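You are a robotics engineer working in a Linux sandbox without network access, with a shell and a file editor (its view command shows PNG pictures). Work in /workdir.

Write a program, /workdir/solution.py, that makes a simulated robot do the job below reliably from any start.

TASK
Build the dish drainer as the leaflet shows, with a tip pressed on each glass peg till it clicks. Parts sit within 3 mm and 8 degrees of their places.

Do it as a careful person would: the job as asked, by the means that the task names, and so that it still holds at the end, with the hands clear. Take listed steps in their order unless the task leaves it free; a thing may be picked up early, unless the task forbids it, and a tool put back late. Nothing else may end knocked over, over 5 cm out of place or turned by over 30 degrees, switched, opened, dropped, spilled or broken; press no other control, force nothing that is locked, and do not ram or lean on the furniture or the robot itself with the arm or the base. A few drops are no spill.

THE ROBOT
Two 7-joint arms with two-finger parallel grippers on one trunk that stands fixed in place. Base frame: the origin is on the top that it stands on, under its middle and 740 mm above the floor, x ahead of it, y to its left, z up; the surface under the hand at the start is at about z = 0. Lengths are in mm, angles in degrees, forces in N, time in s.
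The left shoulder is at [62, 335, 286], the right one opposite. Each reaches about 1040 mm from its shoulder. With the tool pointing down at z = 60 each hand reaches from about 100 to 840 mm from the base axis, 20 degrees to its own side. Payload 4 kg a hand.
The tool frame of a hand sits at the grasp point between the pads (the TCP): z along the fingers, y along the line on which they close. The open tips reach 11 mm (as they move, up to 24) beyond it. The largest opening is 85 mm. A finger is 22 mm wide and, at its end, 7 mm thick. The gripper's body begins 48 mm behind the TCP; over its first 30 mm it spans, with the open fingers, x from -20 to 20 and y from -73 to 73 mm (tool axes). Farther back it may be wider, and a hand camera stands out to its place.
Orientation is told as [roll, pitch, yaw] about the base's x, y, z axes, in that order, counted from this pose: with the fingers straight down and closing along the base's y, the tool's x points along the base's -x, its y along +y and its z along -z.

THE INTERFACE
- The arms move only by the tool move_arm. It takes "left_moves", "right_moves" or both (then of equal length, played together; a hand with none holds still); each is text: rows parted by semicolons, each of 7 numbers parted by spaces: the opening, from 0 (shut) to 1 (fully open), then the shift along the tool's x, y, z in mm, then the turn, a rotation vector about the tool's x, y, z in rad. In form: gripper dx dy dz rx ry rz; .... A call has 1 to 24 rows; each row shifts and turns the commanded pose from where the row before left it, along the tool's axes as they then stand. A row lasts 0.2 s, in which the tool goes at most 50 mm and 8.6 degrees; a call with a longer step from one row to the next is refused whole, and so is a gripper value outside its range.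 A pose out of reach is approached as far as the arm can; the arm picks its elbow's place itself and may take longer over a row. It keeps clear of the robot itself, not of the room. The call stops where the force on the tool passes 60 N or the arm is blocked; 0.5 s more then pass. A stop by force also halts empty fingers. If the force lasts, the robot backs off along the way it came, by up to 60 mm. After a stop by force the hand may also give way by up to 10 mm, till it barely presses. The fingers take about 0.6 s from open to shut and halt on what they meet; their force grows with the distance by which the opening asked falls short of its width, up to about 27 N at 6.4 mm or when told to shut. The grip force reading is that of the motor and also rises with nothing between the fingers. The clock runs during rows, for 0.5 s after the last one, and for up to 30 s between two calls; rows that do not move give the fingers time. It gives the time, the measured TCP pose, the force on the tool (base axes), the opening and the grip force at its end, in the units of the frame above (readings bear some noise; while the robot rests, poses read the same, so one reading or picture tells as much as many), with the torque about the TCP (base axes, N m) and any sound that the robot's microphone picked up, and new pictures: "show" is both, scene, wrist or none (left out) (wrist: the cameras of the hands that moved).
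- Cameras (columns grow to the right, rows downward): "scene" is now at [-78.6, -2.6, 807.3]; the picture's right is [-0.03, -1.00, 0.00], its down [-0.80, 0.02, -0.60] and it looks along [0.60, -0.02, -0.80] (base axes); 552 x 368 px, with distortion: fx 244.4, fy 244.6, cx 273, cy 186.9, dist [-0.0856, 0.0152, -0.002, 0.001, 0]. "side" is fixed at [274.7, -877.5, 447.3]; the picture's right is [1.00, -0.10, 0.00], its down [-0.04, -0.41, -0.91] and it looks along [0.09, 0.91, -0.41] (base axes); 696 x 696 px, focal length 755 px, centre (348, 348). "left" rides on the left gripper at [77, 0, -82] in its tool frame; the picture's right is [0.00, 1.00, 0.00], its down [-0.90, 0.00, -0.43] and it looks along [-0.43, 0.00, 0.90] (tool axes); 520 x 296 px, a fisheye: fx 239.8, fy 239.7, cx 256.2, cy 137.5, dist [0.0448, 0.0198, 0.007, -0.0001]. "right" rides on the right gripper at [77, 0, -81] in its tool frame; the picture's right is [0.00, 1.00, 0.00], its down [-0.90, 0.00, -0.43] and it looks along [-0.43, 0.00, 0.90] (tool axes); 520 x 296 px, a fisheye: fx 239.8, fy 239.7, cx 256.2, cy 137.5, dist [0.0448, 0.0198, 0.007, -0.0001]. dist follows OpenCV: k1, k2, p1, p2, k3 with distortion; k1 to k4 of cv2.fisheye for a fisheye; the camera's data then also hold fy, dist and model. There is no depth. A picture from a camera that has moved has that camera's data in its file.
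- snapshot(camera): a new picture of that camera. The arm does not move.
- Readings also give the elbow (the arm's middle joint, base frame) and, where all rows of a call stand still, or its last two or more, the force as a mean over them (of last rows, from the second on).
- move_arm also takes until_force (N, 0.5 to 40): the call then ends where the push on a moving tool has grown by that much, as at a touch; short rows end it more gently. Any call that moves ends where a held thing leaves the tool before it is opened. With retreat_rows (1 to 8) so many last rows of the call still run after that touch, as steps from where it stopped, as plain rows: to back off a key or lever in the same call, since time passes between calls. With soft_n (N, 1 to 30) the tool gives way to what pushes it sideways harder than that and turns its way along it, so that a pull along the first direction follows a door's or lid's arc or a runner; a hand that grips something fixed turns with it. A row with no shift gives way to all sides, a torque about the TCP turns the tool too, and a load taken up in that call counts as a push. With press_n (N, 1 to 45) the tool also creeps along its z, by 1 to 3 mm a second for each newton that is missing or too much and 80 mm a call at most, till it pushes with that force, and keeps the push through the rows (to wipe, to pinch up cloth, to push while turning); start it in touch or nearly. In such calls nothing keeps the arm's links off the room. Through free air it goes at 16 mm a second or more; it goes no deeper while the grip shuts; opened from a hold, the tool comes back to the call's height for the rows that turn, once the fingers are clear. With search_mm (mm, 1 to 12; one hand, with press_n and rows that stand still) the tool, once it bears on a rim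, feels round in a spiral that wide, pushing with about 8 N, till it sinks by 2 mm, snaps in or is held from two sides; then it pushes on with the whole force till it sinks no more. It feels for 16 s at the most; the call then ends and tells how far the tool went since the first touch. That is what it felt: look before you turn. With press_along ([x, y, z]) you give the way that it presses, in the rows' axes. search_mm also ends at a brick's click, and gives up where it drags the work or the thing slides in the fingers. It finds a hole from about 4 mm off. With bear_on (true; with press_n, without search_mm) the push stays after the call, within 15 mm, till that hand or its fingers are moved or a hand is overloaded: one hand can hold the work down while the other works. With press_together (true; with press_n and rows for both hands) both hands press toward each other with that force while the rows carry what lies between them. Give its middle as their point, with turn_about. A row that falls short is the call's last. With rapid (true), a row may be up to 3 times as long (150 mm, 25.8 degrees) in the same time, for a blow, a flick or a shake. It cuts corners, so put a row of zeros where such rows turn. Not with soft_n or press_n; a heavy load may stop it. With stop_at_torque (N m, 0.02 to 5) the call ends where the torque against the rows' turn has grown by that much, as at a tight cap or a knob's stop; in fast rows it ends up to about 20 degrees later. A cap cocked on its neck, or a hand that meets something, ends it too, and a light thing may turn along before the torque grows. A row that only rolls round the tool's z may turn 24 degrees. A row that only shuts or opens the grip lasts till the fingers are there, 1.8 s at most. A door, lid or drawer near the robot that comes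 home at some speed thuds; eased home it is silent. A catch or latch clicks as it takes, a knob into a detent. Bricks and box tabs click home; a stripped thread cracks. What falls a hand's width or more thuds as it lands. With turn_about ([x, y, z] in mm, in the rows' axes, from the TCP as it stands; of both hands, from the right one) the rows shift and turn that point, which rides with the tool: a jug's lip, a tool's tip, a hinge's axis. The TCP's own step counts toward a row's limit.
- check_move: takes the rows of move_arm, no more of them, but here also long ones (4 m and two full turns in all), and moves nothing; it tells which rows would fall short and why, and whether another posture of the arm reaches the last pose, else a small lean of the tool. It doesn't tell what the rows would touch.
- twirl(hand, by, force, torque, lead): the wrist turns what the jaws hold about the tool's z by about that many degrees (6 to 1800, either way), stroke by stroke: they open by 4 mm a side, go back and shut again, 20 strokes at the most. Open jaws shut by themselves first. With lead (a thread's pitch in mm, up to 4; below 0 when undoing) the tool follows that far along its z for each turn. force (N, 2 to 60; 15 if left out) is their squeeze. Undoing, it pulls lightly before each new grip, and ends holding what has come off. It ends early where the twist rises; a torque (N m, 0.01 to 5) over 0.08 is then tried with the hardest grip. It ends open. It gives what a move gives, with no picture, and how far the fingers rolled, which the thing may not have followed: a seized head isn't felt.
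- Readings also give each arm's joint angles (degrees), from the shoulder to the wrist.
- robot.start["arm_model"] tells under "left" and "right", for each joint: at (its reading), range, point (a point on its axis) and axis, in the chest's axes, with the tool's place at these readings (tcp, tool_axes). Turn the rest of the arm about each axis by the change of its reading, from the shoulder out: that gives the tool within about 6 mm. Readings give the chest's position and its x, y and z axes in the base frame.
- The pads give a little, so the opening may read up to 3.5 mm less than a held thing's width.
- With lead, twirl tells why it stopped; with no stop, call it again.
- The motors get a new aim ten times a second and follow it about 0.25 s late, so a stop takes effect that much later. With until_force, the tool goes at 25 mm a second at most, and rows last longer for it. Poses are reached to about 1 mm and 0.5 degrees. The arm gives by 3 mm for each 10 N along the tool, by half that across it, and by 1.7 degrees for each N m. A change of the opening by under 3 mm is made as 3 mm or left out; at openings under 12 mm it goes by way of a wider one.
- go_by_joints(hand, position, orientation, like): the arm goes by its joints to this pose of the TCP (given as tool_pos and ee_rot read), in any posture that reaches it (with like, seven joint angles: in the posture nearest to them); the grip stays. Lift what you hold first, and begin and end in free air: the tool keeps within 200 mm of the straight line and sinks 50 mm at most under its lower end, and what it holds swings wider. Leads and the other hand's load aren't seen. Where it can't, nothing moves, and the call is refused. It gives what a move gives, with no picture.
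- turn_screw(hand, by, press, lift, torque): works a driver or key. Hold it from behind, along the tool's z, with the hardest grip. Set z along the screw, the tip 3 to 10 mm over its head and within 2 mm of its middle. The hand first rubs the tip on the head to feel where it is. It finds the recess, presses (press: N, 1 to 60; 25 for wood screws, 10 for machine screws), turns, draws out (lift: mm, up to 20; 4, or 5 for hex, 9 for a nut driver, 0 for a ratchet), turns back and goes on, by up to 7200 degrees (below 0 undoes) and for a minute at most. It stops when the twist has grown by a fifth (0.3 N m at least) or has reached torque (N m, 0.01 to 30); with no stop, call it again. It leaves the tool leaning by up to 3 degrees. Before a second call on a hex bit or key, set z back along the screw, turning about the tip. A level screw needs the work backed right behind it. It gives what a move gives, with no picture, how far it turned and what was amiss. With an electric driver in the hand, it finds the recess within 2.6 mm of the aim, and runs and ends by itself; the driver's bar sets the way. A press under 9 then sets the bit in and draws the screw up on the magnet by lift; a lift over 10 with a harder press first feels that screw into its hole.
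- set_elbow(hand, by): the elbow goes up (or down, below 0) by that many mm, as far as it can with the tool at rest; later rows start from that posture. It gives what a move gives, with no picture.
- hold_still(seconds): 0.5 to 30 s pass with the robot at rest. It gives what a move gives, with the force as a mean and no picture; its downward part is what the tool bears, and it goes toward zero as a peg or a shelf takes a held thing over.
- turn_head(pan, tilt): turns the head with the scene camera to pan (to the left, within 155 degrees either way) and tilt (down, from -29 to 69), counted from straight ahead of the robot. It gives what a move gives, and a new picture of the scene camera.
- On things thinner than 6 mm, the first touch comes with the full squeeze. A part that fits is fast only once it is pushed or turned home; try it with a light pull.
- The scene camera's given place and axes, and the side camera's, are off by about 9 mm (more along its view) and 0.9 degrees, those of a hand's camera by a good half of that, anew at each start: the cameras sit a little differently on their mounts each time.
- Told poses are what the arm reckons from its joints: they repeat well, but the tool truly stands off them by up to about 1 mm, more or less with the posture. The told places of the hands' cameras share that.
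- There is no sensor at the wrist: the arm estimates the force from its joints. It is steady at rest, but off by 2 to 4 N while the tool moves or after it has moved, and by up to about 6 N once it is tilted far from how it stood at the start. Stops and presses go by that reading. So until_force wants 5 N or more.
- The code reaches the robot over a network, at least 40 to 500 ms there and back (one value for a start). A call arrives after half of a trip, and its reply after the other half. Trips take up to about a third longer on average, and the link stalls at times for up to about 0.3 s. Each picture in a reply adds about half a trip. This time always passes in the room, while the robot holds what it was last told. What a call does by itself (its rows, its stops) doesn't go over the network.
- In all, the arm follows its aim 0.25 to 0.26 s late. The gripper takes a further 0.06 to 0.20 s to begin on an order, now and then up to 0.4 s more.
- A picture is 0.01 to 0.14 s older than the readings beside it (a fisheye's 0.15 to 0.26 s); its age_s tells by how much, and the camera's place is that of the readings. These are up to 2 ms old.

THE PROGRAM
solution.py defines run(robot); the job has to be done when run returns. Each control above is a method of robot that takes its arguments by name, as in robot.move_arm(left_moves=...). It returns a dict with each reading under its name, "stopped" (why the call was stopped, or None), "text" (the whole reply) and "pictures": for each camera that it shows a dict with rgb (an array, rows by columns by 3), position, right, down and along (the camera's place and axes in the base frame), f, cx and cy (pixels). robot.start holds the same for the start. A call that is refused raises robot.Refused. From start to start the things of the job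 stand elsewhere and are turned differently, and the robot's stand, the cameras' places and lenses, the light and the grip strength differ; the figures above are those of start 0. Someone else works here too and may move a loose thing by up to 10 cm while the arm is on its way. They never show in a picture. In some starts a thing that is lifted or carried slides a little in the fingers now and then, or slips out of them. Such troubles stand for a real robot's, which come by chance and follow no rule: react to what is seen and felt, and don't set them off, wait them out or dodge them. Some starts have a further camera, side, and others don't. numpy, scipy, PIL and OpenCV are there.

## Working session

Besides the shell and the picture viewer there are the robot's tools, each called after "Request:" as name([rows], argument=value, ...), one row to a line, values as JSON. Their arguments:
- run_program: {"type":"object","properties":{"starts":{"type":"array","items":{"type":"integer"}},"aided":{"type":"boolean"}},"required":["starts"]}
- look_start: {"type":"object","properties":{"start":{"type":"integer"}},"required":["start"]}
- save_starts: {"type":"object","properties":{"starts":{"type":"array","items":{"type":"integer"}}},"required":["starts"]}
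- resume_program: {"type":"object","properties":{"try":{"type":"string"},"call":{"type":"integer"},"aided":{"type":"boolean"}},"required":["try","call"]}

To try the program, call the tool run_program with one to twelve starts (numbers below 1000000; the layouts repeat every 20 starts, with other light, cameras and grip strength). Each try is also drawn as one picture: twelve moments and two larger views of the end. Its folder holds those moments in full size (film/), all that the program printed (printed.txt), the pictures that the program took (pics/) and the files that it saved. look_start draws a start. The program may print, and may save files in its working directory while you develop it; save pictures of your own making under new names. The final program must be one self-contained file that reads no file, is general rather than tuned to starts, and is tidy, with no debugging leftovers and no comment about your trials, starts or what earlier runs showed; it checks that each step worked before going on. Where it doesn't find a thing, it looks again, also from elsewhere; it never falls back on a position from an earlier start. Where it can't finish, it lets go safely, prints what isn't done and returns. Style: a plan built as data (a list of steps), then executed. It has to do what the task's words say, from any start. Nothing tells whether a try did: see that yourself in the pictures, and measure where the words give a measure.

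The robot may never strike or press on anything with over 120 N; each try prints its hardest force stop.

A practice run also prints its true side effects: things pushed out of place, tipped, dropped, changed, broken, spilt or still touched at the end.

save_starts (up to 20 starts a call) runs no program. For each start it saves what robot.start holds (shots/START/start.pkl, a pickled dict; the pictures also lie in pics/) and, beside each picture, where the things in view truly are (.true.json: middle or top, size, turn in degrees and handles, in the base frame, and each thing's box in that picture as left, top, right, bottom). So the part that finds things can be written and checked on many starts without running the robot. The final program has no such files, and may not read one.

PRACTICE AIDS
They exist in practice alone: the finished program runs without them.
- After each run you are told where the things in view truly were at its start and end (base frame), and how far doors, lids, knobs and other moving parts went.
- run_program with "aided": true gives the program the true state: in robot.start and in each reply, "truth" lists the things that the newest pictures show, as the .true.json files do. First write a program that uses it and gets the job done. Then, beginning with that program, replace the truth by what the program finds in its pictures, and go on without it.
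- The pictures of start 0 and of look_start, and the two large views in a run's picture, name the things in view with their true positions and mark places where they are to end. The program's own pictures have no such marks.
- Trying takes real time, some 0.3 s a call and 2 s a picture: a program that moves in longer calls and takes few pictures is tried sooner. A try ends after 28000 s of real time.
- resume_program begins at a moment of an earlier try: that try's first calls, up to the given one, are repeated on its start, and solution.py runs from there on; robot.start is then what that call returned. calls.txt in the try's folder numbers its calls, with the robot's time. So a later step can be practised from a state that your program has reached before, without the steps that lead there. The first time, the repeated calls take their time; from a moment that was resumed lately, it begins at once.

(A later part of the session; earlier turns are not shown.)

```bash
cd /workdir && wc -l src/*.py && cat src/f_paths.py
```

```text
   220 src/a_geometry.py
   103 src/b_models.py
    94 src/b_parts.py
    16 src/b_plan.py
   192 src/c_vision.py
   231 src/d_arm.py
   512 src/e_scene.py
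   186 src/f_paths.py
   192 src/g_looking.py
    99 src/h_choosing.py
   248 src/i_handling.py
   139 src/j_job.py
   105 src/z_dev.py
  2337 total
# ---------------------------------------------------------------- choosing postures and travelling between them

# A path is a list of tool poses, each with the fingers' opening there.
Option = namedtuple("Option", "path cost")
Reach = namedtuple("Reach", "arm path joints cost")
FINGER_ROOM, HAND_ROOM, ARM_ROOM, TRAVEL_ROOM = 0.7, 3.0, 15.0, 18.0
TRAVEL_HEIGHTS = (120.0, 165.0, 235.0)
SIDESTEPS = sorted(itertools.product((0, 25, -25), repeat=2), key=np.linalg.norm)


def raised(T, by):
    return shift(z=by) @ T


def backed(T, by):
    return T @ shift(z=-by)


def hand_room(path, solids):
    """Spare room round the hand along a path; below zero where it would touch."""
    stops = [path[0]]
    for (start, _), (end, opening) in zip(path, path[1:]):
        count = int(gap_between(start, end)[0] / 12) + 1
        stops += [(start + (end - start) * (k + 1) / count, opening) for k in range(count)]
    room = np.inf
    for T, opening in sorted(stops, key=lambda stop: stop[0][2, 3]):
        fingers, rest = hand_balls(opening)
        balls = np.vstack([fingers + (0, 0, 0, FINGER_ROOM), rest + (0, 0, 0, HAND_ROOM)])
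        room = min(room, ball_gap(balls_at(T, balls), solids))
        if room < 0:
            break
    return room


def roomy(options, solids, least=0.0):
    """The options that the hand has room for, the tight ones made dearer."""
    rooms = [hand_room(option.path, solids) for option in options]
    return [Option(path, cost + 0.6 / (1 + room)) for (path, cost), room in zip(options, rooms) if room >= least]


class Mover:
    """Finds postures that an arm can take without touching anything, and brings it there."""

    def __init__(self, rig, scene):
        self.rig, self.scene = rig, scene

    def reach(self, arm, options, start):
        """The cheapest way for an arm to follow one of the options, coming from a posture; or None."""
        if not options:
            return None
        kin, solids = arm.kin, self.scene.obstacles(apart_from=arm)
        seeds = np.array([kin.seeds(option.path[0][0]) for option in options])
        tries = seeds.shape[1]
        joints, good, strain, stages = seeds.reshape(-1, 7), True, 0, []
        for k in range(len(options[0].path)):
            targets = np.repeat([option.path[k][0] for option in options], tries, 0)
            joints, reached = kin.solve(targets, joints, *((0.0, 6) if k else (0.5, 24)))
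            good, strain = good & reached, np.maximum(strain, kin.strain(joints)[0])
            stages.append(joints)
        stages = np.stack(stages, 1)
        costs = np.repeat([option.cost for option in options], tries) + strain + 0.25 * abs(stages[:, 0] - start).max(1)
        for k in sorted(np.nonzero(good)[0], key=lambda k: costs[k]):
            if all(ball_gap(kin.link_balls(points), solids) > ARM_ROOM for points in kin.forward(stages[k])[0]):
                return Reach(arm, options[k // tries].path, stages[k], costs[k])
        return None

    def reaches(self, options):
        """The way of each empty hand to follow one of the options, the cheapest first."""
        found = [self.reach(arm, options, arm.joints) for arm in self.rig.arms if arm.load is None]
        return sorted(filter(None, found), key=lambda reach: reach.cost + self.changeover(reach.arm))

    def carried(self, arm):
        """The hand and its load as balls in the tool's frame."""
        balls = list(hand_balls(arm.opening))
        if arm.load:
            balls.append(balls_at(arm.load.T, arm.load.kind.skin))
        return np.vstack(balls)

    def swing_is_clear(self, arm, start, end, room):
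        count = int(np.degrees(abs(end - start).max()) / 5) + 4
        points, _, tools = arm.kin.forward(np.linspace(start, end, count))
        other = as_solids(self.rig.other(arm).balls())
        solids = Model.joined([self.scene.obstacles(), other])
        around = Model.joined([self.scene.obstacles(apart_from=arm), other])
        hand = self.carried(arm)
        return all(ball_gap(balls_at(tool, hand), solids) > room and ball_gap(arm.kin.link_balls(p), around) > 5
                   for p, tool in zip(points, tools))

    def heights(self, arm, T, joints):
        """This pose and higher ones, each with its posture; of those only the high ones, if there are any.
        Where the hand is close to something, the higher ones also lie a step away from that."""
        hand, solids = self.carried(arm), self.scene.obstacles()
        around = Model.joined([solids, as_solids(self.rig.other(arm).balls())])
        balls = balls_at(T, hand)
        lowest = (balls[:, 2] - balls[:, 3]).min()
        result = [(T, joints)]
        for higher in (raised(T, level - lowest) for level in TRAVEL_HEIGHTS if level > lowest + 10):
            aside = max((shift(*step) @ higher for step in SIDESTEPS),
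                        key=lambda S: min(ball_gap(balls_at(S, hand), around), TRAVEL_ROOM + 4))
            found, reached = arm.kin.solve(aside[None], result[-1][1][None], rounds=10)
            if not reached[0] or ball_gap(balls_at(higher, hand_balls(arm.opening)[1]), solids) < 0:
                break
            result.append((aside, found[0]))
        return result[1:] if len(result) > 1 and lowest < TRAVEL_HEIGHTS[0] - 10 else result

    def route(self, arm, T, joints):
        """A pose to rise to, postures to swing through, and the pose to come down from."""
        ends = sorted(itertools.product(self.heights(arm, arm.T, arm.joints), self.heights(arm, T, joints)),
                      key=lambda pair: pair[0][0][2, 3] + pair[1][0][2, 3])
        for room in (TRAVEL_ROOM, TRAVEL_ROOM / 3):
            for (up, start), (down, end) in ends:
                if self.swing_is_clear(arm, start, end, room):
                    return up, [start, end], down
            for (up, start), (down, end) in (ends[-1], ends[0]):
                for share in (0.5, 0.2, 0.8):
                    via = start + share * (end - start)
                    via[1:6] = np.radians([5, np.degrees(via[2]) / 2, 85, 0, 80])
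                    if self.swing_is_clear(arm, start, via, room) and self.swing_is_clear(arm, via, end, room):
                        return up, [start, via, end], down
        raise Setback(f"the {arm.name} arm has no free way to its goal")

    def stages(self, arm, start, end):
        """Cuts a joint move into pieces that each keep near to a straight line."""
        places = arm.kin.forward(np.linspace(start, end, 9))[2][:, :3, 3]
        astray = np.linalg.norm(places - np.linspace(places[0], places[-1], 9), axis=1).max()
        if astray < 130 and places[:, 2].min() > min(places[0, 2], places[-1, 2]) - 30:
            return [end]
        return self.stages(arm, start, (start + end) / 2) + self.stages(arm, (start + end) / 2, end)

    def go(self, reach):
        """Brings an arm to the start of its path, with the other one out of the way."""
        self.park(self.rig.other(reach.arm))
        self.travel(reach.arm, reach.path[0][0], reach.joints[0])

    def travel(self, arm, T, joints):
        """Brings the tool to a pose in free air, in the given posture."""
        up, postures, down = self.route(arm, T, joints)
        self.climb(arm, up)
        steps = [q for a, b in zip(postures, postures[1:]) for q in self.stages(arm, a, b)]
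        for q in steps[:-1]:
            self.swing(arm, q, arm.kin.forward(q[None])[2][0])
        self.swing(arm, steps[-1], down)
        if down is not T:
            self.expect(arm, arm.glide(raised(T, down[2, 3] - T[2, 3]), T))
        if max(gap_between(arm.T, T)) > 6:
            raise Setback(f"the {arm.name} arm fell short of its goal")

    def swing(self, arm, joints, T):
        """By the joints to a pose; if the robot refuses that, by rows along the same way."""
        try:
            stopped = arm.swing(joints, T)
        except Setback:
            stopped = arm.glide(*arm.kin.forward(np.linspace(arm.joints, joints, 7)[1:-1])[2], T, until_force=20)
        self.expect(arm, stopped)

    def expect(self, arm, stopped):
        """Checks a move through free air."""
        arm.check_load()
        if stopped:
            raise Setback(f"the {arm.name} arm was stopped: {stopped}")

    def climb(self, arm, T):
        """Straight up to a pose's height, then over to it."""
        if T[2, 3] > arm.T[2, 3] + 1:
            self.expect(arm, arm.glide(raised(arm.aim, T[2, 3] - arm.aim[2, 3]), T))

    def set_fingers(self, arm, opening):
        """Opens or narrows an empty hand, higher up if it has no room for that here."""
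        if hand_room([(arm.T, max(opening, arm.opening))], self.scene.obstacles()) < 5:
            self.climb(arm, self.heights(arm, arm.T, arm.joints)[:2][-1][0])
        if abs(arm.opening - opening) > 1.5:
            arm.grip(opening)

    def parking(self, arm):
        return np.radians([10 * arm.kin.sense * np.sign(arm.kin.foot[1]), -18, 0, 72, 0, 58, 0])

    def parked(self, arm):
        return abs(arm.joints - self.parking(arm)).max() < 0.3

    def changeover(self, arm):
        """The cost of getting the other arm out of this one's way."""
        return 0 if self.parked(self.rig.other(arm)) else 0.4

    def park(self, arm):
        if not self.parked(arm):
            self.travel(arm, arm.kin.forward(self.parking(arm)[None])[2][0], self.parking(arm))
```

```bash
cd /workdir && cat src/i_handling.py
```

```text
# ---------------------------------------------------------------- taking, fitting and releasing

TOUCH = 7
# Spots round its aim, across and along the fingers' closing line, at which a part is tried in turn.
PECKS = [(0, 0), (0, 0), (1.2, 0), (-1.2, 0), (0, 1.2), (0, -1.2), (2.4, 0), (-2.4, 0), (0, 2.4), (0, -2.4)]
# The same for the divider, across and along its narrow slit.
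SLIT_PECKS = ([(across, 0) for across in (0, 0, 0.6, -0.6, 1.2, -1.2, 0.3, -0.3, 1.8, -1.8, 2.4, -2.4)]
              + [(across, along) for along in (1.6, -1.6, 3.2, -3.2) for across in (0, 0.7, -0.7)])
# A tip between the fingers looks this much farther from the camera than it is.
TIP_LEAD = 1.0
# How a part may have slid in the fingers: mm downward, and mm by which its far end has swung.
SLIDES = [(0, 0), (5, 0), (10, 0), (0, 6), (0, -6), (0, 13), (0, -13)]


def beside(arm, goal, across, along):
    line = unit((goal if arm.load.kind is DIVIDER else arm.T)[:3, 1] * (1, 1, 0))
    return shift(*across * np.cross(line, Z) + along * line) @ goal


def poised(arm, goal, height):
    """The tool's pose that holds its load so high over a goal. A slight tilt is left as it is."""
    now = arm.aim @ arm.load.T
    T = arm.load.kind.nearest(goal, now) @ shift(z=height)
    if gap_between(now, T)[1] < min(0.7, 55 / arm.load.kind.size):
        T[:3, :3] = now[:3, :3]
    return T @ inverse(arm.load.T)


def height_over(arm, goal):
    return carry(inverse(goal) @ arm.T, arm.load.T[:3, 3])[2]


def lower(arm, goal, height, step, force=TOUCH):
    """Lowers the load toward a height over its goal till it bears. Returns the height that it gets to."""
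    arm.glide(poised(arm, goal, height), step=step, until_force=force)
    arm.check_load()
    return height_over(arm, goal)


def peck(arm, goal, depth, into):
    """Feels gently how far the load starts into a slot of this depth."""
    height = lower(arm, goal, depth + 3, 1.2)
    return depth - (height if height > depth + 4.5 else lower(arm, goal, depth - into, 1))


def hook(arm, goal, depth, into):
    """Dips one corner of the pot into its fence, draws it into the fence's corner and rights it there.
    Returns how far it then is in."""
    def tool(aside, height, lean):
        corner = POT.hull.min(0)
        T = goal @ shift(*corner + (aside, aside, height)) @ turn(X, 6 * lean) @ turn(Y, -4 * lean) @ shift(*-corner)
        return POT.nearest(T, arm.aim @ arm.load.T) @ inverse(arm.load.T)

    arm.glide(tool(3, depth + 4, 1), step=4)
    if not arm.glide(tool(3, depth - 3.5, 1), step=1.5, until_force=TOUCH):
        arm.glide(tool(-1.5, depth - 3.5, 1), tool(-1.5, depth - 3.5, 0.5), tool(-1.5, depth - 3.5, 0), step=1.5)
        arm.glide(tool(-1, depth - into - 2, 0), step=1, until_force=TOUCH)
    arm.check_load()
    return depth - height_over(arm, goal)


def lift(arm, goal, height):
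    """Takes the load straight up to a height over its goal."""
    arm.glide(raised(arm.aim, max(height - height_over(arm, goal), 0) + slack(arm)), step=4)
    arm.check_load()


def slack(arm):
    """How far the arm has given under its push."""
    return 0.3 * max(arm.push - 2, 0)


def press(arm, seat, limit):
    """Pushes the tool down toward a pose till a click, in stages aimed anew, since the arm gives sideways."""
    for _ in range(14):
        if arm.clicked or arm.push > limit or arm.T[2, 3] < seat[2, 3] - 5:
            return
        arm.glide(pose([*seat[:2, 3], arm.aim[2, 3] - 2], arm.aim[:3, :3]), step=1)
        arm.check_load()


class Handler:
    def __init__(self, rig, scene, mover):
        self.rig, self.scene, self.mover = rig, scene, mover

    def take(self, job):
        """Picks a part up, if a last look shows it as it was."""
        arm, kind, grasp, planned = job.pick.arm, job.part.kind, job.grasp, job.part.T
        self.scene.misses.append(job.pick.path[1][0])
        self.mover.set_fingers(arm, grasp.opening)
        self.mover.go(job.pick)
        self.scene.update(arm.look(), job.part)
        part = next((part for part in self.scene.loose(kind) if part.lies_at(planned, 6, 12)), None)
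        lost = self.scene.lost_near
        if part is None or lost is not None and np.linalg.norm(lost - part.middle) < 150:
            raise Setback(f"things are not as they were last seen round the {kind.name}")
        T = kind.nearest(part.T, planned) @ inverse(planned) @ job.pick.path[1][0]
        stopped = arm.glide(backed(T, 14), until_force=9) or arm.glide(T, step=2, until_force=9)
        stopped = stopped or gap_between(arm.T, T)[0] > 3
        if not stopped:
            arm.grip(0)
        if stopped or not -4.5 < arm.opening - grasp.width < 2:
            arm.grip(grasp.opening)
            arm.glide(backed(T, STANDOFF), step=10)
            part.lead, part.inspected = 0, False
            raise Setback(f"the fingers missed the {kind.name}")
        self.scene.misses.pop()
        self.scene.parts.remove(part)
        along_pads = from_twist(twist_of(inverse(arm.T) @ T) * (1, 0, 1, 0, 1, 0))
        arm.load = Part.held(kind, along_pads @ inverse(grasp.T), grasp)
        arm.job, arm.held_width, arm.clicked = job._replace(part=part), arm.opening, False
        self.mover.expect(arm, arm.glide(raised(arm.aim, LIFT), step=8))

    def align(self, arm, hosts=()):
        """Sets right, by one picture, where the tool, its load and the parts that are to take the load are.
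        Returns the share of the load's edges that the picture confirms."""
        view, load = arm.look(), arm.load
        arm.check_load()
        self.scene.locate(view, hosts)
        arm.adopt(view)

        def try_out(part, reaches):
            view.robot[-1] = Body(part.kind.model, view.chain[:1] + part.chain)
            return agreement(fit([self.scene.sight(view, view.robot[-1:])], part.chain[:1], reaches, 2.0), 1.2), part

        before = load.T
        best = try_out(load, (6, 3, 2))
        if best[0] < (0.3 if load.kind is TIP else PRESENT):
            pinch, down = shift(z=finger_end(arm.opening) - 10), arm.T[2, :3] * (-1, 0, -1)
            slid = [shift(*mm * down) @ pinch @ turn(Y, 110 * swing / load.kind.size) @ inverse(pinch) @ before
                    for mm, swing in SLIDES if not (swing and load.kind is TIP)]
            other = max((try_out(Part.held(load.kind, T, arm.job.grasp, 4), (8, 5, 3, 2)) for T in slid),
                        key=lambda tried: tried[0])
            best = other if other[0] > max(best[0] + 0.15, 0.55) else best
        arm.load = best[1]
        return best[0]

    def gauge(self, arm, slot):
        """Touches the load on the rim of its slot. That tells what a picture cannot: how far from the camera it is.
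        Returns the spot if, instead, a hoop has found its holes there, or a part its stand."""
        goal = beside(arm, self.scene.goal(slot), 3.5 * (slot.kind is DIVIDER), 3.5)
        sunk = peck(arm, goal, slot.depth, 9)
        if sunk > 7.5 and (slot.kind is HOOP or slot.name == "stand"):
            return goal
        if sunk > 7.5:
            raise Setback(f"the {slot.kind.name} did not touch where it should")
        sight = arm.load.T[:3, 3] - arm.mount.T[:3, 3]
        arm.load = Part.held(slot.kind, shift(*sight * sunk / (arm.T[2, :3] @ sight)) @ arm.load.T, arm.job.grasp, 0.6)
        return None

    def bring_in(self, arm, slot):
        """Starts the load into its slot and, unless it is a push fit, lowers it to its seat. Returns that seat."""
        hosts = [self.scene.fitted(name) for name in slot.hosts]
        self.align(arm, hosts)
        lower(arm, self.scene.goal(slot), slot.depth + 7, 2)
        start = hook if slot.kind is POT else peck
        spots, entered = (SLIT_PECKS, 4) if slot.kind is DIVIDER else (PECKS, 2)
        for attempt, (across, along) in enumerate(spots):
            self.align(arm, hosts)
            if attempt == (0 if slot.clicks else 1):
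                goal = self.gauge(arm, slot)
                if goal is not None and self.sink(arm, slot, goal, hosts):
                    return goal
                lift(arm, self.scene.goal(slot), slot.depth + 5)
                self.align(arm, hosts)
            goal = beside(arm, self.scene.goal(slot), across + TIP_LEAD * slot.clicks, along)
            if start(arm, goal, slot.depth, 6) > entered and (slot.clicks or self.sink(arm, slot, goal, hosts)):
                return goal
            lift(arm, goal, slot.depth + 5)
        raise Setback(f"the {slot.kind.name} does not go in")

    def sink(self, arm, slot, goal, hosts):
        """Lowers a load that has entered its slot on to its seat, or so near that it settles there by itself."""
        for force in (9, 12):
            if lower(arm, goal, -6, 1.5, force) > SEATED - 1:
                self.align(arm, hosts)
            if height_over(arm, goal) < max(SEATED, slot.depth / 8):
                return True
        return False

    def insert(self, place, slot):
        """Fits the part in hand into its slot and lets go. Returns the part."""
        arm = place.arm
        self.mover.go(place)
        goal = self.bring_in(arm, slot)
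        if slot.clicks:
            press(arm, poised(arm, goal, 0), 26)
            if not arm.clicked and (self.align(arm) < 0.5 or height_over(arm, goal) < -SEATED
                                    or not Part(slot.kind, [Frame(arm.T @ arm.load.T)]).lies_at(goal, slot.depth, 12)):
                raise Setback(f"the {slot.kind.name} has not taken")
        fast = arm.clicked or not slot.clicks
        part = Part.in_slot(slot, self.scene.goal(slot) @ shift(z=0 if fast else max(height_over(arm, goal), 0)))
        part.fast = fast
        self.let_go(arm, part)
        return part

    def let_go(self, arm, part):
        """Takes the push off, opens and backs away from what is now this part of the scene."""
        arm.glide(raised(arm.aim, slack(arm)), step=2)
        self.scene.parts.append(part)
        arm.load = None
        arm.grip(arm.job.grasp.opening)
        self.mover.expect(arm, arm.glide(backed(arm.aim, RETREAT), step=12))

    def press_home(self, part):
        """Presses a tip that sits on its peg home with the ends of shut fingers. Returns the arm that did."""
        top = (0, 0, part.kind.hull[:, 2].max() + finger_end(0))
        poses = [shift(*carry(self.scene.goal(part.slot), top)) @ turn(Z, yaw) @ HAND_DOWN for yaw in range(0, 360, 30)]
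        options = [Option([(raised(T, 35), 0), (T, 0)], 0) for T in poses]
        reach = next(iter(self.mover.reaches(roomy(options, self.scene.obstacles(without=[part]), -1))), None)
        if reach is None:
            raise Setback(f"no hand gets at {part.slot.name}")
        arm = reach.arm
        self.mover.set_fingers(arm, 0)
        self.mover.go(reach)
        view, arm.clicked = arm.look(), False
        self.scene.locate(view, [self.scene.fitted(name) for name in part.slot.hosts])
        arm.adopt(view)
        seat = pose(carry(self.scene.goal(part.slot), top), arm.aim[:3, :3])
        arm.glide(raised(seat, 14), seat, step=(4, 1), until_force=TOUCH)
        press(arm, seat, 28)
        part.fast = arm.clicked or arm.push > 24 and abs(arm.T[2, 3] - seat[2, 3]) < 1.5
        self.mover.expect(arm, arm.glide(raised(seat, RETREAT), step=12))
        return arm

    def set_down(self, place):
        """Sets the part in hand down at the end of a path and lets go."""
        arm, kind = place.arm, place.arm.load.kind
        goal = place.path[1][0] @ arm.load.T
        self.mover.go(place)
        self.align(arm)
        T = goal @ inverse(arm.load.T)
        arm.glide(raised(T, 8), raised(T, -10), step=(3, 1), until_force=6)
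        arm.check_load()
        self.let_go(arm, Part.lying(kind, goal))

    def put_back(self, place, stand):
        """Returns the part in hand to a vacant stand."""
        self.mover.go(place)
        self.bring_in(place.arm, Slot("stand", stand.kind, inverse(self.scene.kit.T) @ stand.T, STAND_DEPTH))
        self.let_go(place.arm, stand)

    def abandon(self, arm):
        """Lowers the part in hand on to whatever is under it and lets go."""
        arm.glide(raised(arm.aim, -400), step=3, until_force=TOUCH)
        part = Part.lying(arm.load.kind, arm.T @ arm.load.T)
        self.let_go(arm, part)
        self.scene.forget(part)
```

```bash
cd /workdir && cat src/j_job.py src/d_arm.py; cat t51.py
```

```text
# ---------------------------------------------------------------- carrying out the plan


class Builder:
    def __init__(self, robot):
        self.rig = Rig(robot)
        self.scene = Scene(self.rig)
        self.mover = Mover(self.rig, self.scene)
        self.lookout, self.chooser, self.handler = (
            helper(self.rig, self.scene, self.mover) for helper in (Lookout, Chooser, Handler))

    def done(self, slot):
        part = self.scene.fitted(slot.name)
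        return part is not None and part.home

    def undone(self):
        return [slot for slot in PLAN if not self.done(slot)]

    def carry_out(self, slot):
        """Works on one step till it is done or has failed too often."""
        setbacks = 0
        for _ in range(24):
            if self.done(slot) or setbacks > 7 or not all(map(self.scene.fitted, slot.hosts)):
                return
            try:
                self.clear_hands()
                if not self.advance(slot):
                    return
            except Setback as setback:
                setbacks += 1
                print(f"{slot.name}: {setback}")

    def advance(self, slot):
        """Does the next thing that a step needs. False if there is nothing left to try."""
        scene, fitted = self.scene, self.scene.fitted(slot.name)
        if fitted:
            self.secure(fitted)
            return True
        goal = scene.goal(slot)
        self.lookout.glance()
        if scene.missing() and (scene.lost_near is not None or not scene.loose(slot.kind)):
            self.lookout.search(goal[:3, 3] if scene.lost_near is None else scene.lost_near)
            return bool(scene.loose(slot.kind) or scene.fitted(slot.name))
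        scene.lost_near = None
        parts = sorted(scene.loose(slot.kind), key=lambda part: np.linalg.norm(part.middle - goal[:3, 3]))
        if any(self.use([part for part in parts if part.standing == standing], slot) for standing in (False, True)):
            return True
        scene.misses, self.chooser.staged = [], []
        for part in parts:
            part.lead, part.inspected = 0, False
            scene.clutter = scene.clutter[part.kind.model.at(part.T).clearance(scene.clutter[:, :3]) > 10]
        raise Setback(f"no hand gets at a {slot.kind.name}")

    def use(self, parts, slot):
        """Fits one of these parts, or first looks at it or lays it handier. False if no hand gets at any."""
        for part in parts:
            if part.lead < CLEAR_LEAD and not part.inspected:
                self.lookout.inspect(part)
                return True
            job = self.chooser.job(part, [self.scene.goal(slot)], slot.depth, steep=slot.clicks)
            if job:
                self.handler.take(job)
                self.check(self.handler.insert(job.place, slot), job.place.arm)
                return True
        job = parts and self.chooser.staging(parts)
        if job:
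            self.handler.take(job)
            self.handler.set_down(job.place)
        return bool(job)

    def secure(self, part):
        """Sees to a part that is in its slot but not known to be home."""
        if part.slot.clicks:
            self.check(part, self.handler.press_home(part))
        else:
            part.fast = True
            self.lookout.verify(part, [])

    def check(self, part, arm):
        view = arm.look()
        self.scene.locate(view)
        self.lookout.verify(part, [view])

    def review(self):
        """Looks whether all that was fitted still sits in its place."""
        try:
            self.clear_hands()
            views = self.lookout.overview()
            for part in [part for part in self.scene.parts if part.home]:
                self.lookout.verify(part, views)
        except Setback as setback:
            print(setback)

    def clear_hands(self):
        """Puts down what a hand still holds after a setback, or notes where it was lost."""
        for arm in self.rig.arms:
            try:
                arm.check_load()
                if arm.load:
                    self.put_away(arm)
            except Slipped:
                self.scene.lost_near, arm.load = arm.T[:3, 3] * (1, 1, 0.2), None

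    def put_away(self, arm):
        """Returns a load to a stand; if that fails, lays it in a free place; if that fails, lowers it where it is."""
        kind, picked, tries = arm.load.kind, arm.job.part, arm.job.tries
        arm.job = arm.job._replace(tries=tries + 1)
        for stand in self.scene.vacant(self.scene.stocked([kind]))[-1:]:
            place = tries < 2 and self.chooser.putting(arm, [stand.T], STAND_DEPTH)
            if place:
                return self.handler.put_back(place, stand)
        goals = [goal for rest in kind.handy for goal in self.chooser.free_places(picked, rest)]
        place = tries < 3 and self.chooser.putting(arm, goals + [picked.T] * (not picked.standing), 10)
        return self.handler.set_down(place) if place else self.handler.abandon(arm)

    def finish(self):
        """Empties the hands and takes them clear."""
        for action in [self.clear_hands] * 3 + [lambda arm=arm: self.mover.park(arm) for arm in self.rig.arms]:
            try:
                action()
            except Setback as setback:
                print(setback)


def run(robot):
    builder = Builder(robot)
    try:
        builder.lookout.prepare()
        for _ in range(3):
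            for slot in builder.undone():
                builder.carry_out(slot)
            builder.review()
            if not builder.undone():
                break
    except Setback as setback:
        print(setback)
    builder.finish()
    undone = [slot.name for slot in builder.undone()]
    print("Not done: " + ", ".join(undone) if undone else "The dish drainer is built.")
# ---------------------------------------------------------------- the arms

HAND_DOWN = pose(axes=np.diag([-1.0, 1, -1]))
STILL = np.zeros((2, 6))
ENDLESS = np.array([True, False, True, False, True, False, True])


class Kinematics:
    """One arm's joints (radians), for choosing postures and foreseeing joint moves."""

    def __init__(self, told, chest):
        self.points = carry(chest, told["point"])
        self.axes = unit(np.array(told["axis"]) @ chest[:3, :3].T)
        self.zero = np.radians(told["at"])
        self.limits = np.radians(told["range"])
        x, _, z = np.array(told["tool_axes"], float)
        self.tool = chest @ pose(told["tcp"], axes_along(z, x))
        self.foot = self.points[0] * (1, 1, 0)
        self.sense = np.sign(self.axes[0, 2])

    def forward(self, joints):
        """For each posture: the joints' points and axes, and the tool's pose."""
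        n = len(joints)
        turns = Rotation.from_rotvec(((joints - self.zero)[..., None] * self.axes).reshape(-1, 3))
        turns = turns.as_matrix().reshape(n, 7, 3, 3)
        R, p = np.tile(np.eye(3), (n, 1, 1)), np.zeros((n, 3))
        points, axes = np.empty((n, 7, 3)), np.empty((n, 7, 3))
        for k in range(7):
            points[:, k], axes[:, k] = R @ self.points[k] + p, R @ self.axes[k]
            R = R @ turns[:, k]
            p = points[:, k] - R @ self.points[k]
        tools = np.tile(np.eye(4), (n, 1, 1))
        tools[:, :3, :3], tools[:, :3, 3] = R @ self.tool[:3, :3], R @ self.tool[:3, 3] + p
        return points, axes, tools

    def strain(self, joints):
        """How awkward each posture is, and the slope of that."""
        half = (self.limits[:, 1] - self.limits[:, 0]) / 2
        used = ((joints - self.limits.mean(1)) / half).clip(-1.05, 1.05)
        sideways = np.array([0, 0, 0.25, 0, 0.04, 0, 0.02])
        bent_back = 0.4 * (1 - joints[:, 5] / 0.4).clip(0, 1)
        return (used ** 10 + sideways * joints ** 2).sum(1) + bent_back, 10 * used ** 9 / half + 2 * sideways * joints

    def solve(self, targets, seeds, ease=0.0, rounds=24):
        """The postures near the seeds that reach the targets, and which of them do so inside the limits."""
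        joints = np.array(seeds, float)
        for k in range(rounds):
            points, axes, tools = self.forward(joints)
            miss = np.hstack([(targets[:, :3, 3] - tools[:, :3, 3]) / 400,
                              Rotation.from_matrix(targets[:, :3, :3] @ tools[:, :3, :3].swapaxes(1, 2)).as_rotvec()])
            J = np.concatenate([np.cross(axes, tools[:, None, :3, 3] - points) / 400, axes], 2).swapaxes(1, 2)
            wish = (-ease * self.strain(joints)[1]).clip(-0.3, 0.3) * (k < rounds - 5)
            rest = miss[..., None] - J @ wish[..., None]
            step = wish + (J.swapaxes(1, 2) @ np.linalg.solve(J @ J.swapaxes(1, 2) + 0.002 * np.eye(6), rest))[..., 0]
            joints += step / np.maximum(1, abs(step).max(1, keepdims=True) / 0.5)
            if ease:
                joints = np.where(ENDLESS, (joints + np.pi) % (2 * np.pi) - np.pi, joints)
        margin = np.radians([10, 6, 10, 4, 10, 5, 10])
        inside = ((joints > self.limits[:, 0] + margin) & (joints < self.limits[:, 1] - margin)).all(1)
        return joints, inside & (np.linalg.norm(miss, axis=1) < 0.004) & (joints[:, 3] > np.radians(18))

    def seeds(self, target):
        wrist = carry(target, (0, 0, -310)) - self.foot
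        bearing = self.sense * np.arctan2(wrist[1], wrist[0])
        return [[bearing + 0.6 * elbow, 0.5, elbow, 1.6, -0.4 * elbow, 1.1, roll]
                for elbow in (-0.9, 0, 0.9) for roll in (-1.6, 1.6)]

    def link_balls(self, points):
        """The upper arm and the forearm as balls."""
        along = np.vstack([np.linspace(points[1], points[3], 8)[2:], np.linspace(points[3], points[5], 7)[1:]])
        return balls_round(along, 56)

    def column(self):
        return Model.of([rod(self.foot, self.foot + 170 * Z, 47, UNKNOWN),
                         rod(self.foot + 170 * Z, self.foot + 335 * Z, 60, UNKNOWN)])


def twists_between(start, end, step):
    """A straight move as rows of at most this length."""
    distance, angle = gap_between(start, end)
    count = int(max(distance / step, angle / 7) + 1)
    spin = twist_of(inverse(start) @ end)[3:] / count
    axes = [start[:3, :3] @ cv2.Rodrigues(k * spin)[0] for k in range(count)]
    return [np.r_[(end - start)[:3, 3] @ R / count, spin] for R in axes]


class Setback(Exception):
    """An action did not go as planned."""


class Slipped(Setback):
    """The thing in hand has left the fingers."""


class Arm:
    """One arm's readings and plain moves. Poses are true ones: told ones, set right by what the camera saw."""

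    def __init__(self, rig, name):
        self.rig, self.name = rig, name
        start = rig.reading
        chest = pose(start["chest position"], Rotation.from_matrix(np.transpose(start["chest axes"])).as_matrix())
        self.kin = Kinematics(start["arm_model"][name], chest)
        self.asked = min(self.opening, FULL_OPENING)
        self.error, self.steady = np.eye(4), self.told
        self.mount = None
        self.load, self.job, self.held_width, self.clicked = None, None, None, False

    def read(self, what):
        return self.rig.reading[f"{self.name}_{what}"]

    @property
    def told(self):
        turned = Rotation.from_euler("xyz", self.read("ee_rot"), degrees=True).as_matrix()
        return pose(self.read("tool_pos"), turned) @ HAND_DOWN

    @property
    def T(self):
        return self.error @ self.told

    @property
    def aim(self):
        """The tool's pose without the jitter of its joints; moves are counted from here."""
        return self.error @ self.steady

    @property
    def joints(self):
        return np.radians(self.read("joint angles"))

    @property
    def opening(self):
        return self.read("gripper_width")

    @property
    def push(self):
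        """The upward force on the tool."""
        return self.read("contact_force")[2]

    def play(self, twists, **options):
        """One call of rows, each a shift and a turn of the tool. Returns why it was stopped, if it was."""
        rows = "; ".join(" ".join(f"{value:.5f}" for value in (self.asked / FULL_OPENING, *twist)) for twist in twists)
        self.rig.call("move_arm", **{f"{self.name}_moves": rows}, **options)
        heard = self.rig.reading["text"].partition("heard:")[2].partition("\n")[0]
        self.clicked |= "snap" in heard or "click" in heard
        due = self.steady
        for twist in twists:
            due = due @ from_twist(twist)
        self.steady = self.told
        if np.any(twists):
            jitter = (self.steady - due)[:3, 3]
            self.steady[:3, 3] -= 0.7 * jitter * (abs(jitter) < 1.2)
        else:
            self.steady[:3, 3] = due[:3, 3]
        return self.rig.reading["stopped"]

    def glide(self, *poses, step=40.0, **options):
        """Straight through the poses. Returns why the move was stopped, if it was."""
        legs = zip((self.aim, *poses), poses, np.broadcast_to(step, len(poses)))
        twists = [twist for leg in legs for twist in twists_between(*leg)]
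        for k in range(0, len(twists), 24):
            stopped = self.play(twists[k:k + 24], **options)
            if stopped:
                return stopped
        return None

    def grip(self, opening):
        self.asked = float(np.clip(opening, 0, FULL_OPENING))
        self.play(STILL)

    def check_load(self):
        left = "left the tool" in (self.rig.reading.get("stopped") or "")
        if self.load and (left or self.opening < max(self.held_width - 2.5, self.held_width / 2)):
            raise Slipped(f"the {self.load.kind.name} slipped out of the {self.name} hand")

    def swing(self, joints, T):
        """By the joints to this pose, in this posture."""
        told = inverse(self.error) @ T @ HAND_DOWN
        self.rig.call("go_by_joints", hand=self.name, position=told[:3, 3].tolist(), like=np.degrees(joints).tolist(),
                      orientation=Rotation.from_matrix(told[:3, :3]).as_euler("xyz", degrees=True).tolist())
        self.steady = self.told
        return self.rig.reading["stopped"]

    def look(self):
        """A view from the hand's camera; its chain is the tool's frame and the camera's mount."""
        self.play(STILL, show="wrist")
        pictures = self.rig.reading["pictures"]
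        picture = pictures.get(self.name) or self.rig.robot.snapshot(camera=self.name)["pictures"][self.name]
        if self.mount is None:
            self.mount = Frame(inverse(self.told) @ camera_pose(picture), (4, 4, 8), 0.6)
        tool = Frame(self.T, 0.4, 0.08)
        robot = [Body(finger_model(self.opening), [tool]), Body(hand_mask(self.opening), [tool]),
                 Body(Model.joined([self.kin.column(), self.rig.other(self).solids()]), [])]
        if self.load:
            robot.append(Body(self.load.kind.model, [tool] + self.load.chain))
        return View(picture, [tool, self.mount], robot)

    def adopt(self, view):
        """Takes over where the newest view shows the tool to be."""
        self.error = view.chain[0].T @ inverse(self.told)

    def balls(self):
        points, _, _ = self.kin.forward(self.joints[None])
        return np.vstack([self.kin.link_balls(points[0]), balls_at(self.T, np.vstack(hand_balls(self.opening)))])

    def solids(self):
        return Model.joined([as_solids(self.balls()), self.kin.column()])


def camera_pose(picture):
    return pose(picture["position"], axes_along(picture["along"], picture["right"]))


class Rig:
    """The robot and its newest readings."""

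    def __init__(self, robot):
        self.robot, self.reading = robot, robot.start
        self.arms = [Arm(self, "left"), Arm(self, "right")]

    def call(self, control, **arguments):
        try:
            self.reading = getattr(self.robot, control)(**arguments)
        except self.robot.Refused as refusal:
            raise Setback(f"{control} was refused: {refusal}") from None

    def other(self, arm):
        return self.arms[arm is self.arms[0]]

    def head_view(self, pan, tilt):
        self.call("turn_head", pan=pan, tilt=tilt)
        picture = self.reading["pictures"]["scene"]
        return View(picture, [Frame(camera_pose(picture), 12, 1.5)], [Body(arm.solids(), []) for arm in self.arms])
from dev import *
R=Run('021_start204'); v=R.view(61); sc=R.scene; arm=R.arm; mv=R.mover; ch=Chooser(R.rig,sc,mv)
for a in R.rig.arms: a.steady=a.told
part=near(R,TIP,(153,-313,10)); slot=[s for s in PLAN if s.name=='tip 5'][0]
job=ch.job(part,[sc.goal(slot)],slot.depth,steep=True); print(job.pick.arm.name,np.degrees(job.pick.joints[-1]).round(),np.degrees(job.place.joints[0]).round())
reading_at(R,321); sc.parts.remove(part); arm.load=Part.held(TIP,inverse(job.grasp.T),job.grasp); arm.job=job
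print('now',tc(arm.T),np.degrees(arm.joints).round(),'other',R.rig.other(arm).T[:3,3].round(),mv.parked(R.rig.other(arm)))
H=mv.heights(arm,arm.T,arm.joints); print([tc(T) for T,_ in H]); H2=mv.heights(arm,job.place.path[0][0],job.place.joints[0]); print([tc(T) for T,_ in H2])
other=as_solids(R.rig.other(arm).balls()); solids=Model.joined([sc.obstacles(),other]); around=Model.joined([sc.obstacles(apart_from=arm),other]); hand=mv.carried(arm)
def gaps(q):
    p,_,t=arm.kin.forward(q[None]); return round(ball_gap(balls_at(t[0],hand),solids)),round(ball_gap(balls_at(t[0],hand),other)),round(ball_gap(arm.kin.link_balls(p[0]),around)),round(ball_gap(arm.kin.link_balls(p[0]),other))
print(gaps(arm.joints),[gaps(q) for _,q in H],[gaps(q) for _,q in H2])
for _,a in H:
    print([gaps(q)[::2] for q in np.linspace(a,H2[-1][1],8)])
print(R.rig.other(arm).kin.foot, arm.kin.foot)
T=arm.T; sol=sc.obstacles(); balls=balls_at(T,hand); lowest=(balls[:,2]-balls[:,3]).min(); print('lowest',lowest)
for up in (0,20,40,60,80,120,190):
    Hh=raised(T,up); f,r=arm.kin.solve(Hh[None],arm.joints[None],rounds=10)
    print(up,'body',round(ball_gap(balls_at(Hh,hand_balls(arm.opening)[1]),sol),1),'all',[round(ball_gap(balls_at(shift(*s)@Hh,hand),solids)) for s in SIDESTEPS],r,np.degrees(f[0]).round())
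print(SIDESTEPS)
R=Run('021_start225'); v=R.view(32); sc=R.scene; mv=R.mover; ch=Chooser(R.rig,sc,mv)
for a in R.rig.arms: a.steady=a.told
reading_at(R,149); part=near(R,TIP,(198,-94,9)); print(desc(part)); slot=[s for s in PLAN if s.name=='tip 1'][0]
job=ch.job(part,[sc.goal(slot)],slot.depth,steep=True); arm=job.pick.arm; print(arm.name,np.degrees(job.pick.joints[0]).round())
reading_at(R,153)
H=mv.heights(arm,arm.T,arm.joints); print([tc(T) for T,_ in H]); H2=mv.heights(arm,job.pick.path[0][0],job.pick.joints[0]); print([tc(T) for T,_ in H2])
other=as_solids(R.rig.other(arm).balls()); solids=Model.joined([sc.obstacles(),other]); around=Model.joined([sc.obstacles(apart_from=arm),other]); hand=mv.carried(arm); sol=sc.obstacles()
T=job.pick.path[0][0]
for up in (0,20,40,60,80,120,190):
    Hh=raised(T,up); f,r=arm.kin.solve(Hh[None],job.pick.joints[0][None],rounds=10)
    print(up,'body',round(ball_gap(balls_at(Hh,hand_balls(arm.opening)[1]),sol),1),'all',[round(ball_gap(balls_at(shift(*s)@Hh,hand),solids)) for s in SIDESTEPS],r,np.degrees(f[0]).round())
```

```bash
cd /workdir && export OMP_NUM_THREADS=1 OPENBLAS_NUM_THREADS=1 && time python3 t51.py; cat src/h_choosing.py; cat ed.py; cat mk.sh
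```

```text
left [ 76.  71.  -2.  30.  -9.  90. -46.] [ 38.  46.   4.  66. -17.  75. -60.]
now [158.0, -316.0, 69.0] tilt15 cam-30 [ 76.  70.  -1.  30. -10.  90. -45.] other [ 466. -400.  755.] True
['[158.0, -316.0, 69.0] tilt15 cam-30']
['[469.0, -65.0, 162.0] tilt15 cam30', '[469.0, -65.0, 196.0] tilt15 cam30', '[469.0, -65.0, 266.0] tilt15 cam30']
(5, 94, 50, 82) [(5, 94, 50, 82)] [(12, 60, 255, 60), (46, 60, 256, 60), (115, 60, 256, 60)]
[(5, 50), (56, 119), (69, 173), (41, 196), (68, 217), (96, 233), (100, 247), (115, 256)]
[  60.13 -329.98    0.  ] [ 59.87 330.02   0.  ]
lowest 37.67827036874457
0 body 4.5 all [4, 15, 1, 29, -19, 37, 26, -5, -24] [ True] [ 76.  71.  -1.  30. -10.  90. -45.]
20 body 4.5 all [4, 15, 1, 29, -19, 37, 26, -5, -24] [ True] [ 76.  70.  -1.  28. -10.  92. -46.]
40 body 4.5 all [4, 15, 1, 29, -19, 37, 26, -10, -24] [ True] [ 76.  69.  -1.  26. -10.  95. -46.]
60 body 4.5 all [4, 15, 1, 29, -19, 37, 26, -10, -24] [ True] [ 76.  69.  -1.  24. -10.  98. -47.]
80 body 4.5 all [4, 15, 1, 29, -19, 37, 26, -10, -24] [ True] [ 76.  69.  -1.  20. -10. 102. -47.]
120 body 4.5 all [4, 15, 1, 29, -19, 37, 26, -10, -24] [False] [ 76.  71.  -1.   6. -11. 113. -49.]
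190 body 16.3 all [16, 15, 18, 39, -9, 40, 37, -10, -6] [False] [ 76.  72.  -0.  -8. -12. 125. -52.]
[(0, 0), (0, 25), (0, -25), (25, 0), (-25, 0), (25, 25), (25, -25), (-25, 25), (-25, -25)]
tip[199.0, -96.9, 9.1] tilt90 yaw-180 d354 L0.10
left [ 142.   70.   46.  103.   16.   45. -125.]
['[465.0, 400.0, 755.0] tilt68 cam10']
['[145.0, -97.0, 141.0] tilt60 cam0', '[145.0, -97.0, 186.0] tilt60 cam0', '[145.0, -97.0, 256.0] tilt60 cam0']
0 body 7.8 all [8, -6, 24, 12, 5, 3, 9, -20, 24] [ True] [ 142.   70.   46.  103.   16.   45. -125.]
20 body 7.8 all [8, -6, 31, 23, 5, 3, 28, -20, 30] [ True] [ 143.   67.   47.  103.   17.   46. -124.]
40 body 9.3 all [9, 0, 32, 27, 7, 4, 43, -12, 31] [ True] [ 143.   65.   48.  104.   18.   47. -123.]
60 body 21.7 all [22, 6, 39, 29, 20, 4, 49, 7, 38] [ True] [ 143.   62.   49.  104.   19.   49. -122.]
80 body 29.7 all [30, 5, 52, 29, 31, 4, 53, 6, 51] [ True] [ 144.   60.   50.  104.   20.   50. -120.]
120 body 28.8 all [29, 4, 54, 27, 30, 3, 52, 5, 55] [ True] [ 145.   55.   52.  104.   22.   54. -118.]
190 body 28.9 all [29, 4, 53, 27, 30, 2, 52, 5, 55] [ True] [ 147.   48.   56.  102.   25.   60. -113.]
# ---------------------------------------------------------------- choosing a hand and a grasp

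Job = namedtuple("Job", "part grasp pick place cost tries", defaults=(0,))
STANDOFF, LIFT, HOVER, RETREAT = 45.0, 40.0, 14.0, 40.0


def workable(T):
    """Whether the fingers point downward enough and close on a fairly level line."""
    return T[2, 2] < -0.45 and abs(T[2, 1]) < 0.45


def takings(part, grasp):
    return [Option([(backed(T, STANDOFF), grasp.opening), (T, grasp.opening), (T, grasp.width),
                    (raised(T, LIFT), grasp.width)], 3 * abs(T[2, 1]))
            for T in (part.T @ symmetry @ grasp.T for symmetry in part.kind.symmetries) if workable(T)]


def puttings(kind, goals, depth, tool, grasp):
    """The ways to the goals for a part that is held with the tool at this pose in its frame."""
    return [Option([(raised(T, depth + HOVER), grasp.width), (T, grasp.width), (T, grasp.opening),
                    (backed(T, RETREAT), grasp.opening)], 3 * abs(T[2, 1]))
            for T in (goal @ symmetry @ tool for goal in goals for symmetry in kind.symmetries) if workable(T)]


class Chooser:
    def __init__(self, rig, scene, mover):
        self.rig, self.scene, self.mover = rig, scene, mover
        self.staged = []

    def missed(self, T):
        """Whether a grasp like this one has failed lately."""
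        return any(np.linalg.norm(T[:3, 3] - miss[:3, 3]) < 8 and T[:3, 2] @ miss[:3, 2] > 0.98
                   and abs(T[:3, 1] @ miss[:3, 1]) > 0.93 for miss in self.scene.misses[-3:])

    def job(self, part, goals, depth, steep=False):
        """The cheapest way to take a part, if need be from nearly over its top, and bring it to one of the goals."""
        best, solids = None, self.scene.obstacles(without=[part])
        for grasp in (grasp for grasp in part.kind.grasps if not steep or grasp.T[2, 2] < -0.85):
            if best and grasp.cost > best.grasp.cost + 0.25 * best.cost - 0.2:
                break
            takes, puts = takings(part, grasp), puttings(part.kind, goals, depth, grasp.T, grasp)
            takes = puts and roomy([take for take in takes if not self.missed(take.path[1][0])], solids)
            puts = takes and roomy(puts, solids)
            for arm in self.rig.arms if puts else ():
                pick = self.mover.reach(arm, takes, arm.joints)
                place = pick and self.mover.reach(arm, puts, pick.joints[-1])
                if place:
                    cost = grasp.cost + pick.cost + place.cost + self.mover.changeover(arm)
                    if best is None or cost < best.cost:
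                        best = Job(part, grasp, pick, place, cost)
        return best

    def putting(self, arm, goals, depth):
        """The cheapest way to bring what an arm already holds to one of the goals, or None."""
        puts = puttings(arm.load.kind, goals, depth, inverse(arm.load.T), arm.job.grasp)
        return self.mover.reach(arm, roomy(puts, self.scene.obstacles()), arm.joints)

    def free_places(self, part, rest):
        """A few poses near the tray's middle where a part has room to lie this way, and to be taken again."""
        kind, solids = part.kind, self.scene.obstacles(without=[part])
        hull, margins = carry(rest, kind.hull), level_grid((-14, 15), (-14, 15), 0, 7).reshape(-1, 3)
        outline = thinned((thinned(hull * (1, 1, 0), 4)[:, None] + margins).reshape(-1, 3), 3)
        spots = sorted(level_grid((-280, 70), (-378, 380), 0, 30).reshape(-1, 3),
                       key=lambda spot: np.linalg.norm(spot - (-30, RAIL_Y, 0)))
        yaws = [0] if kind.round and abs(rest[2, 2]) > 0.9 else [90, 270, 0, 180]

        def free():
            for spot, yaw in itertools.product(spots, yaws):
                T = self.scene.kit.T @ shift(*spot) @ turn(Z, yaw)
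                if np.linalg.norm(T[:2, 3] - part.middle[:2]) > 25 and self.level(carry(T, outline), solids):
                    T[2, 3] = ground_under(T[None, :3, 3], solids)[0] - hull[:, 2].min()
                    yield T @ rest

        return list(itertools.islice((T for T in itertools.islice(free(), 40) if self.can_right(kind, T, solids)), 6))

    @staticmethod
    def level(outline, solids):
        grounds = (ground_under(points, solids) for points in (outline[::20], outline))
        return all(np.ptp(ground) < 1.5 and ground.max() < TRAY_FLOOR + 2 for ground in grounds)

    def can_right(self, kind, T, solids):
        """Whether a part at this pose stands upright, or could be taken so as to turn it toward that."""
        righted = UPRIGHT if T[2, 2] > -0.5 else turn(Y, 90)
        grasps = [grasp for grasp in kind.grasps
                  if any(workable(righted @ symmetry @ grasp.T) for symmetry in kind.symmetries)]
        takes = (roomy(takings(Part.lying(kind, T), grasp), solids, 0.3) for grasp in grasps)
        return T[2, 2] > 0.9 or any(self.mover.reach(arm, options, arm.joints)
                                    for options in itertools.islice(filter(None, takes), 3) for arm in self.rig.arms)

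    def staging(self, parts):
        """A way to set one of the parts down as, or else where, it is easier to take; or None."""
        for rest, part in itertools.product(parts[0].kind.handy, parts):
            moved_before = any(np.linalg.norm(part.middle[:2] - spot) < 20 for spot in self.staged)
            if not moved_before or rest[2, 2] > part.T[2, 2] + 0.5:
                job = self.job(part, self.free_places(part, rest), 0)
                if job:
                    self.staged.append(carry(job.place.path[1][0] @ inverse(job.grasp.T), part.kind.middle)[:2])
                    return job
        return None
import sys
def sub(f,a,b,n=1):
    p='/workdir/src/'+f; s=open(p).read(); assert s.count(a)==n,(f,a[:60],s.count(a)); open(p,'w').write(s.replace(a,b))
def block(f,start,end,new):
    "replaces from the text start up to (not including) the text end; end None: to the end of the file"
    p='/workdir/src/'+f; s=open(p).read(); assert s.count(start)==1,(f,start,s.count(start)); i=s.index(start); j=len(s) if end is None else s.index(end,i+1); open(p,'w').write(s[:i]+new+s[j:])
#!/bin/bash
# mk.sh [extra files]: builds solution.py with the development hooks
cd /workdir; for f in src/[a-y]_*.py; do cat $f; echo; echo; done > solution.py; cat src/z_dev.py "$@" >> solution.py; python3 -c "
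import time;t=time.time();exec(compile(open('solution.py').read(),'s','exec'));_print('ok',round(time.time()-t,2),[(k.name,len(k.grasps),len(k.hull),len(k.skin)) for k in KINDS])"
real	0m1.523s
user	0m1.444s
sys	0m0.076s
```

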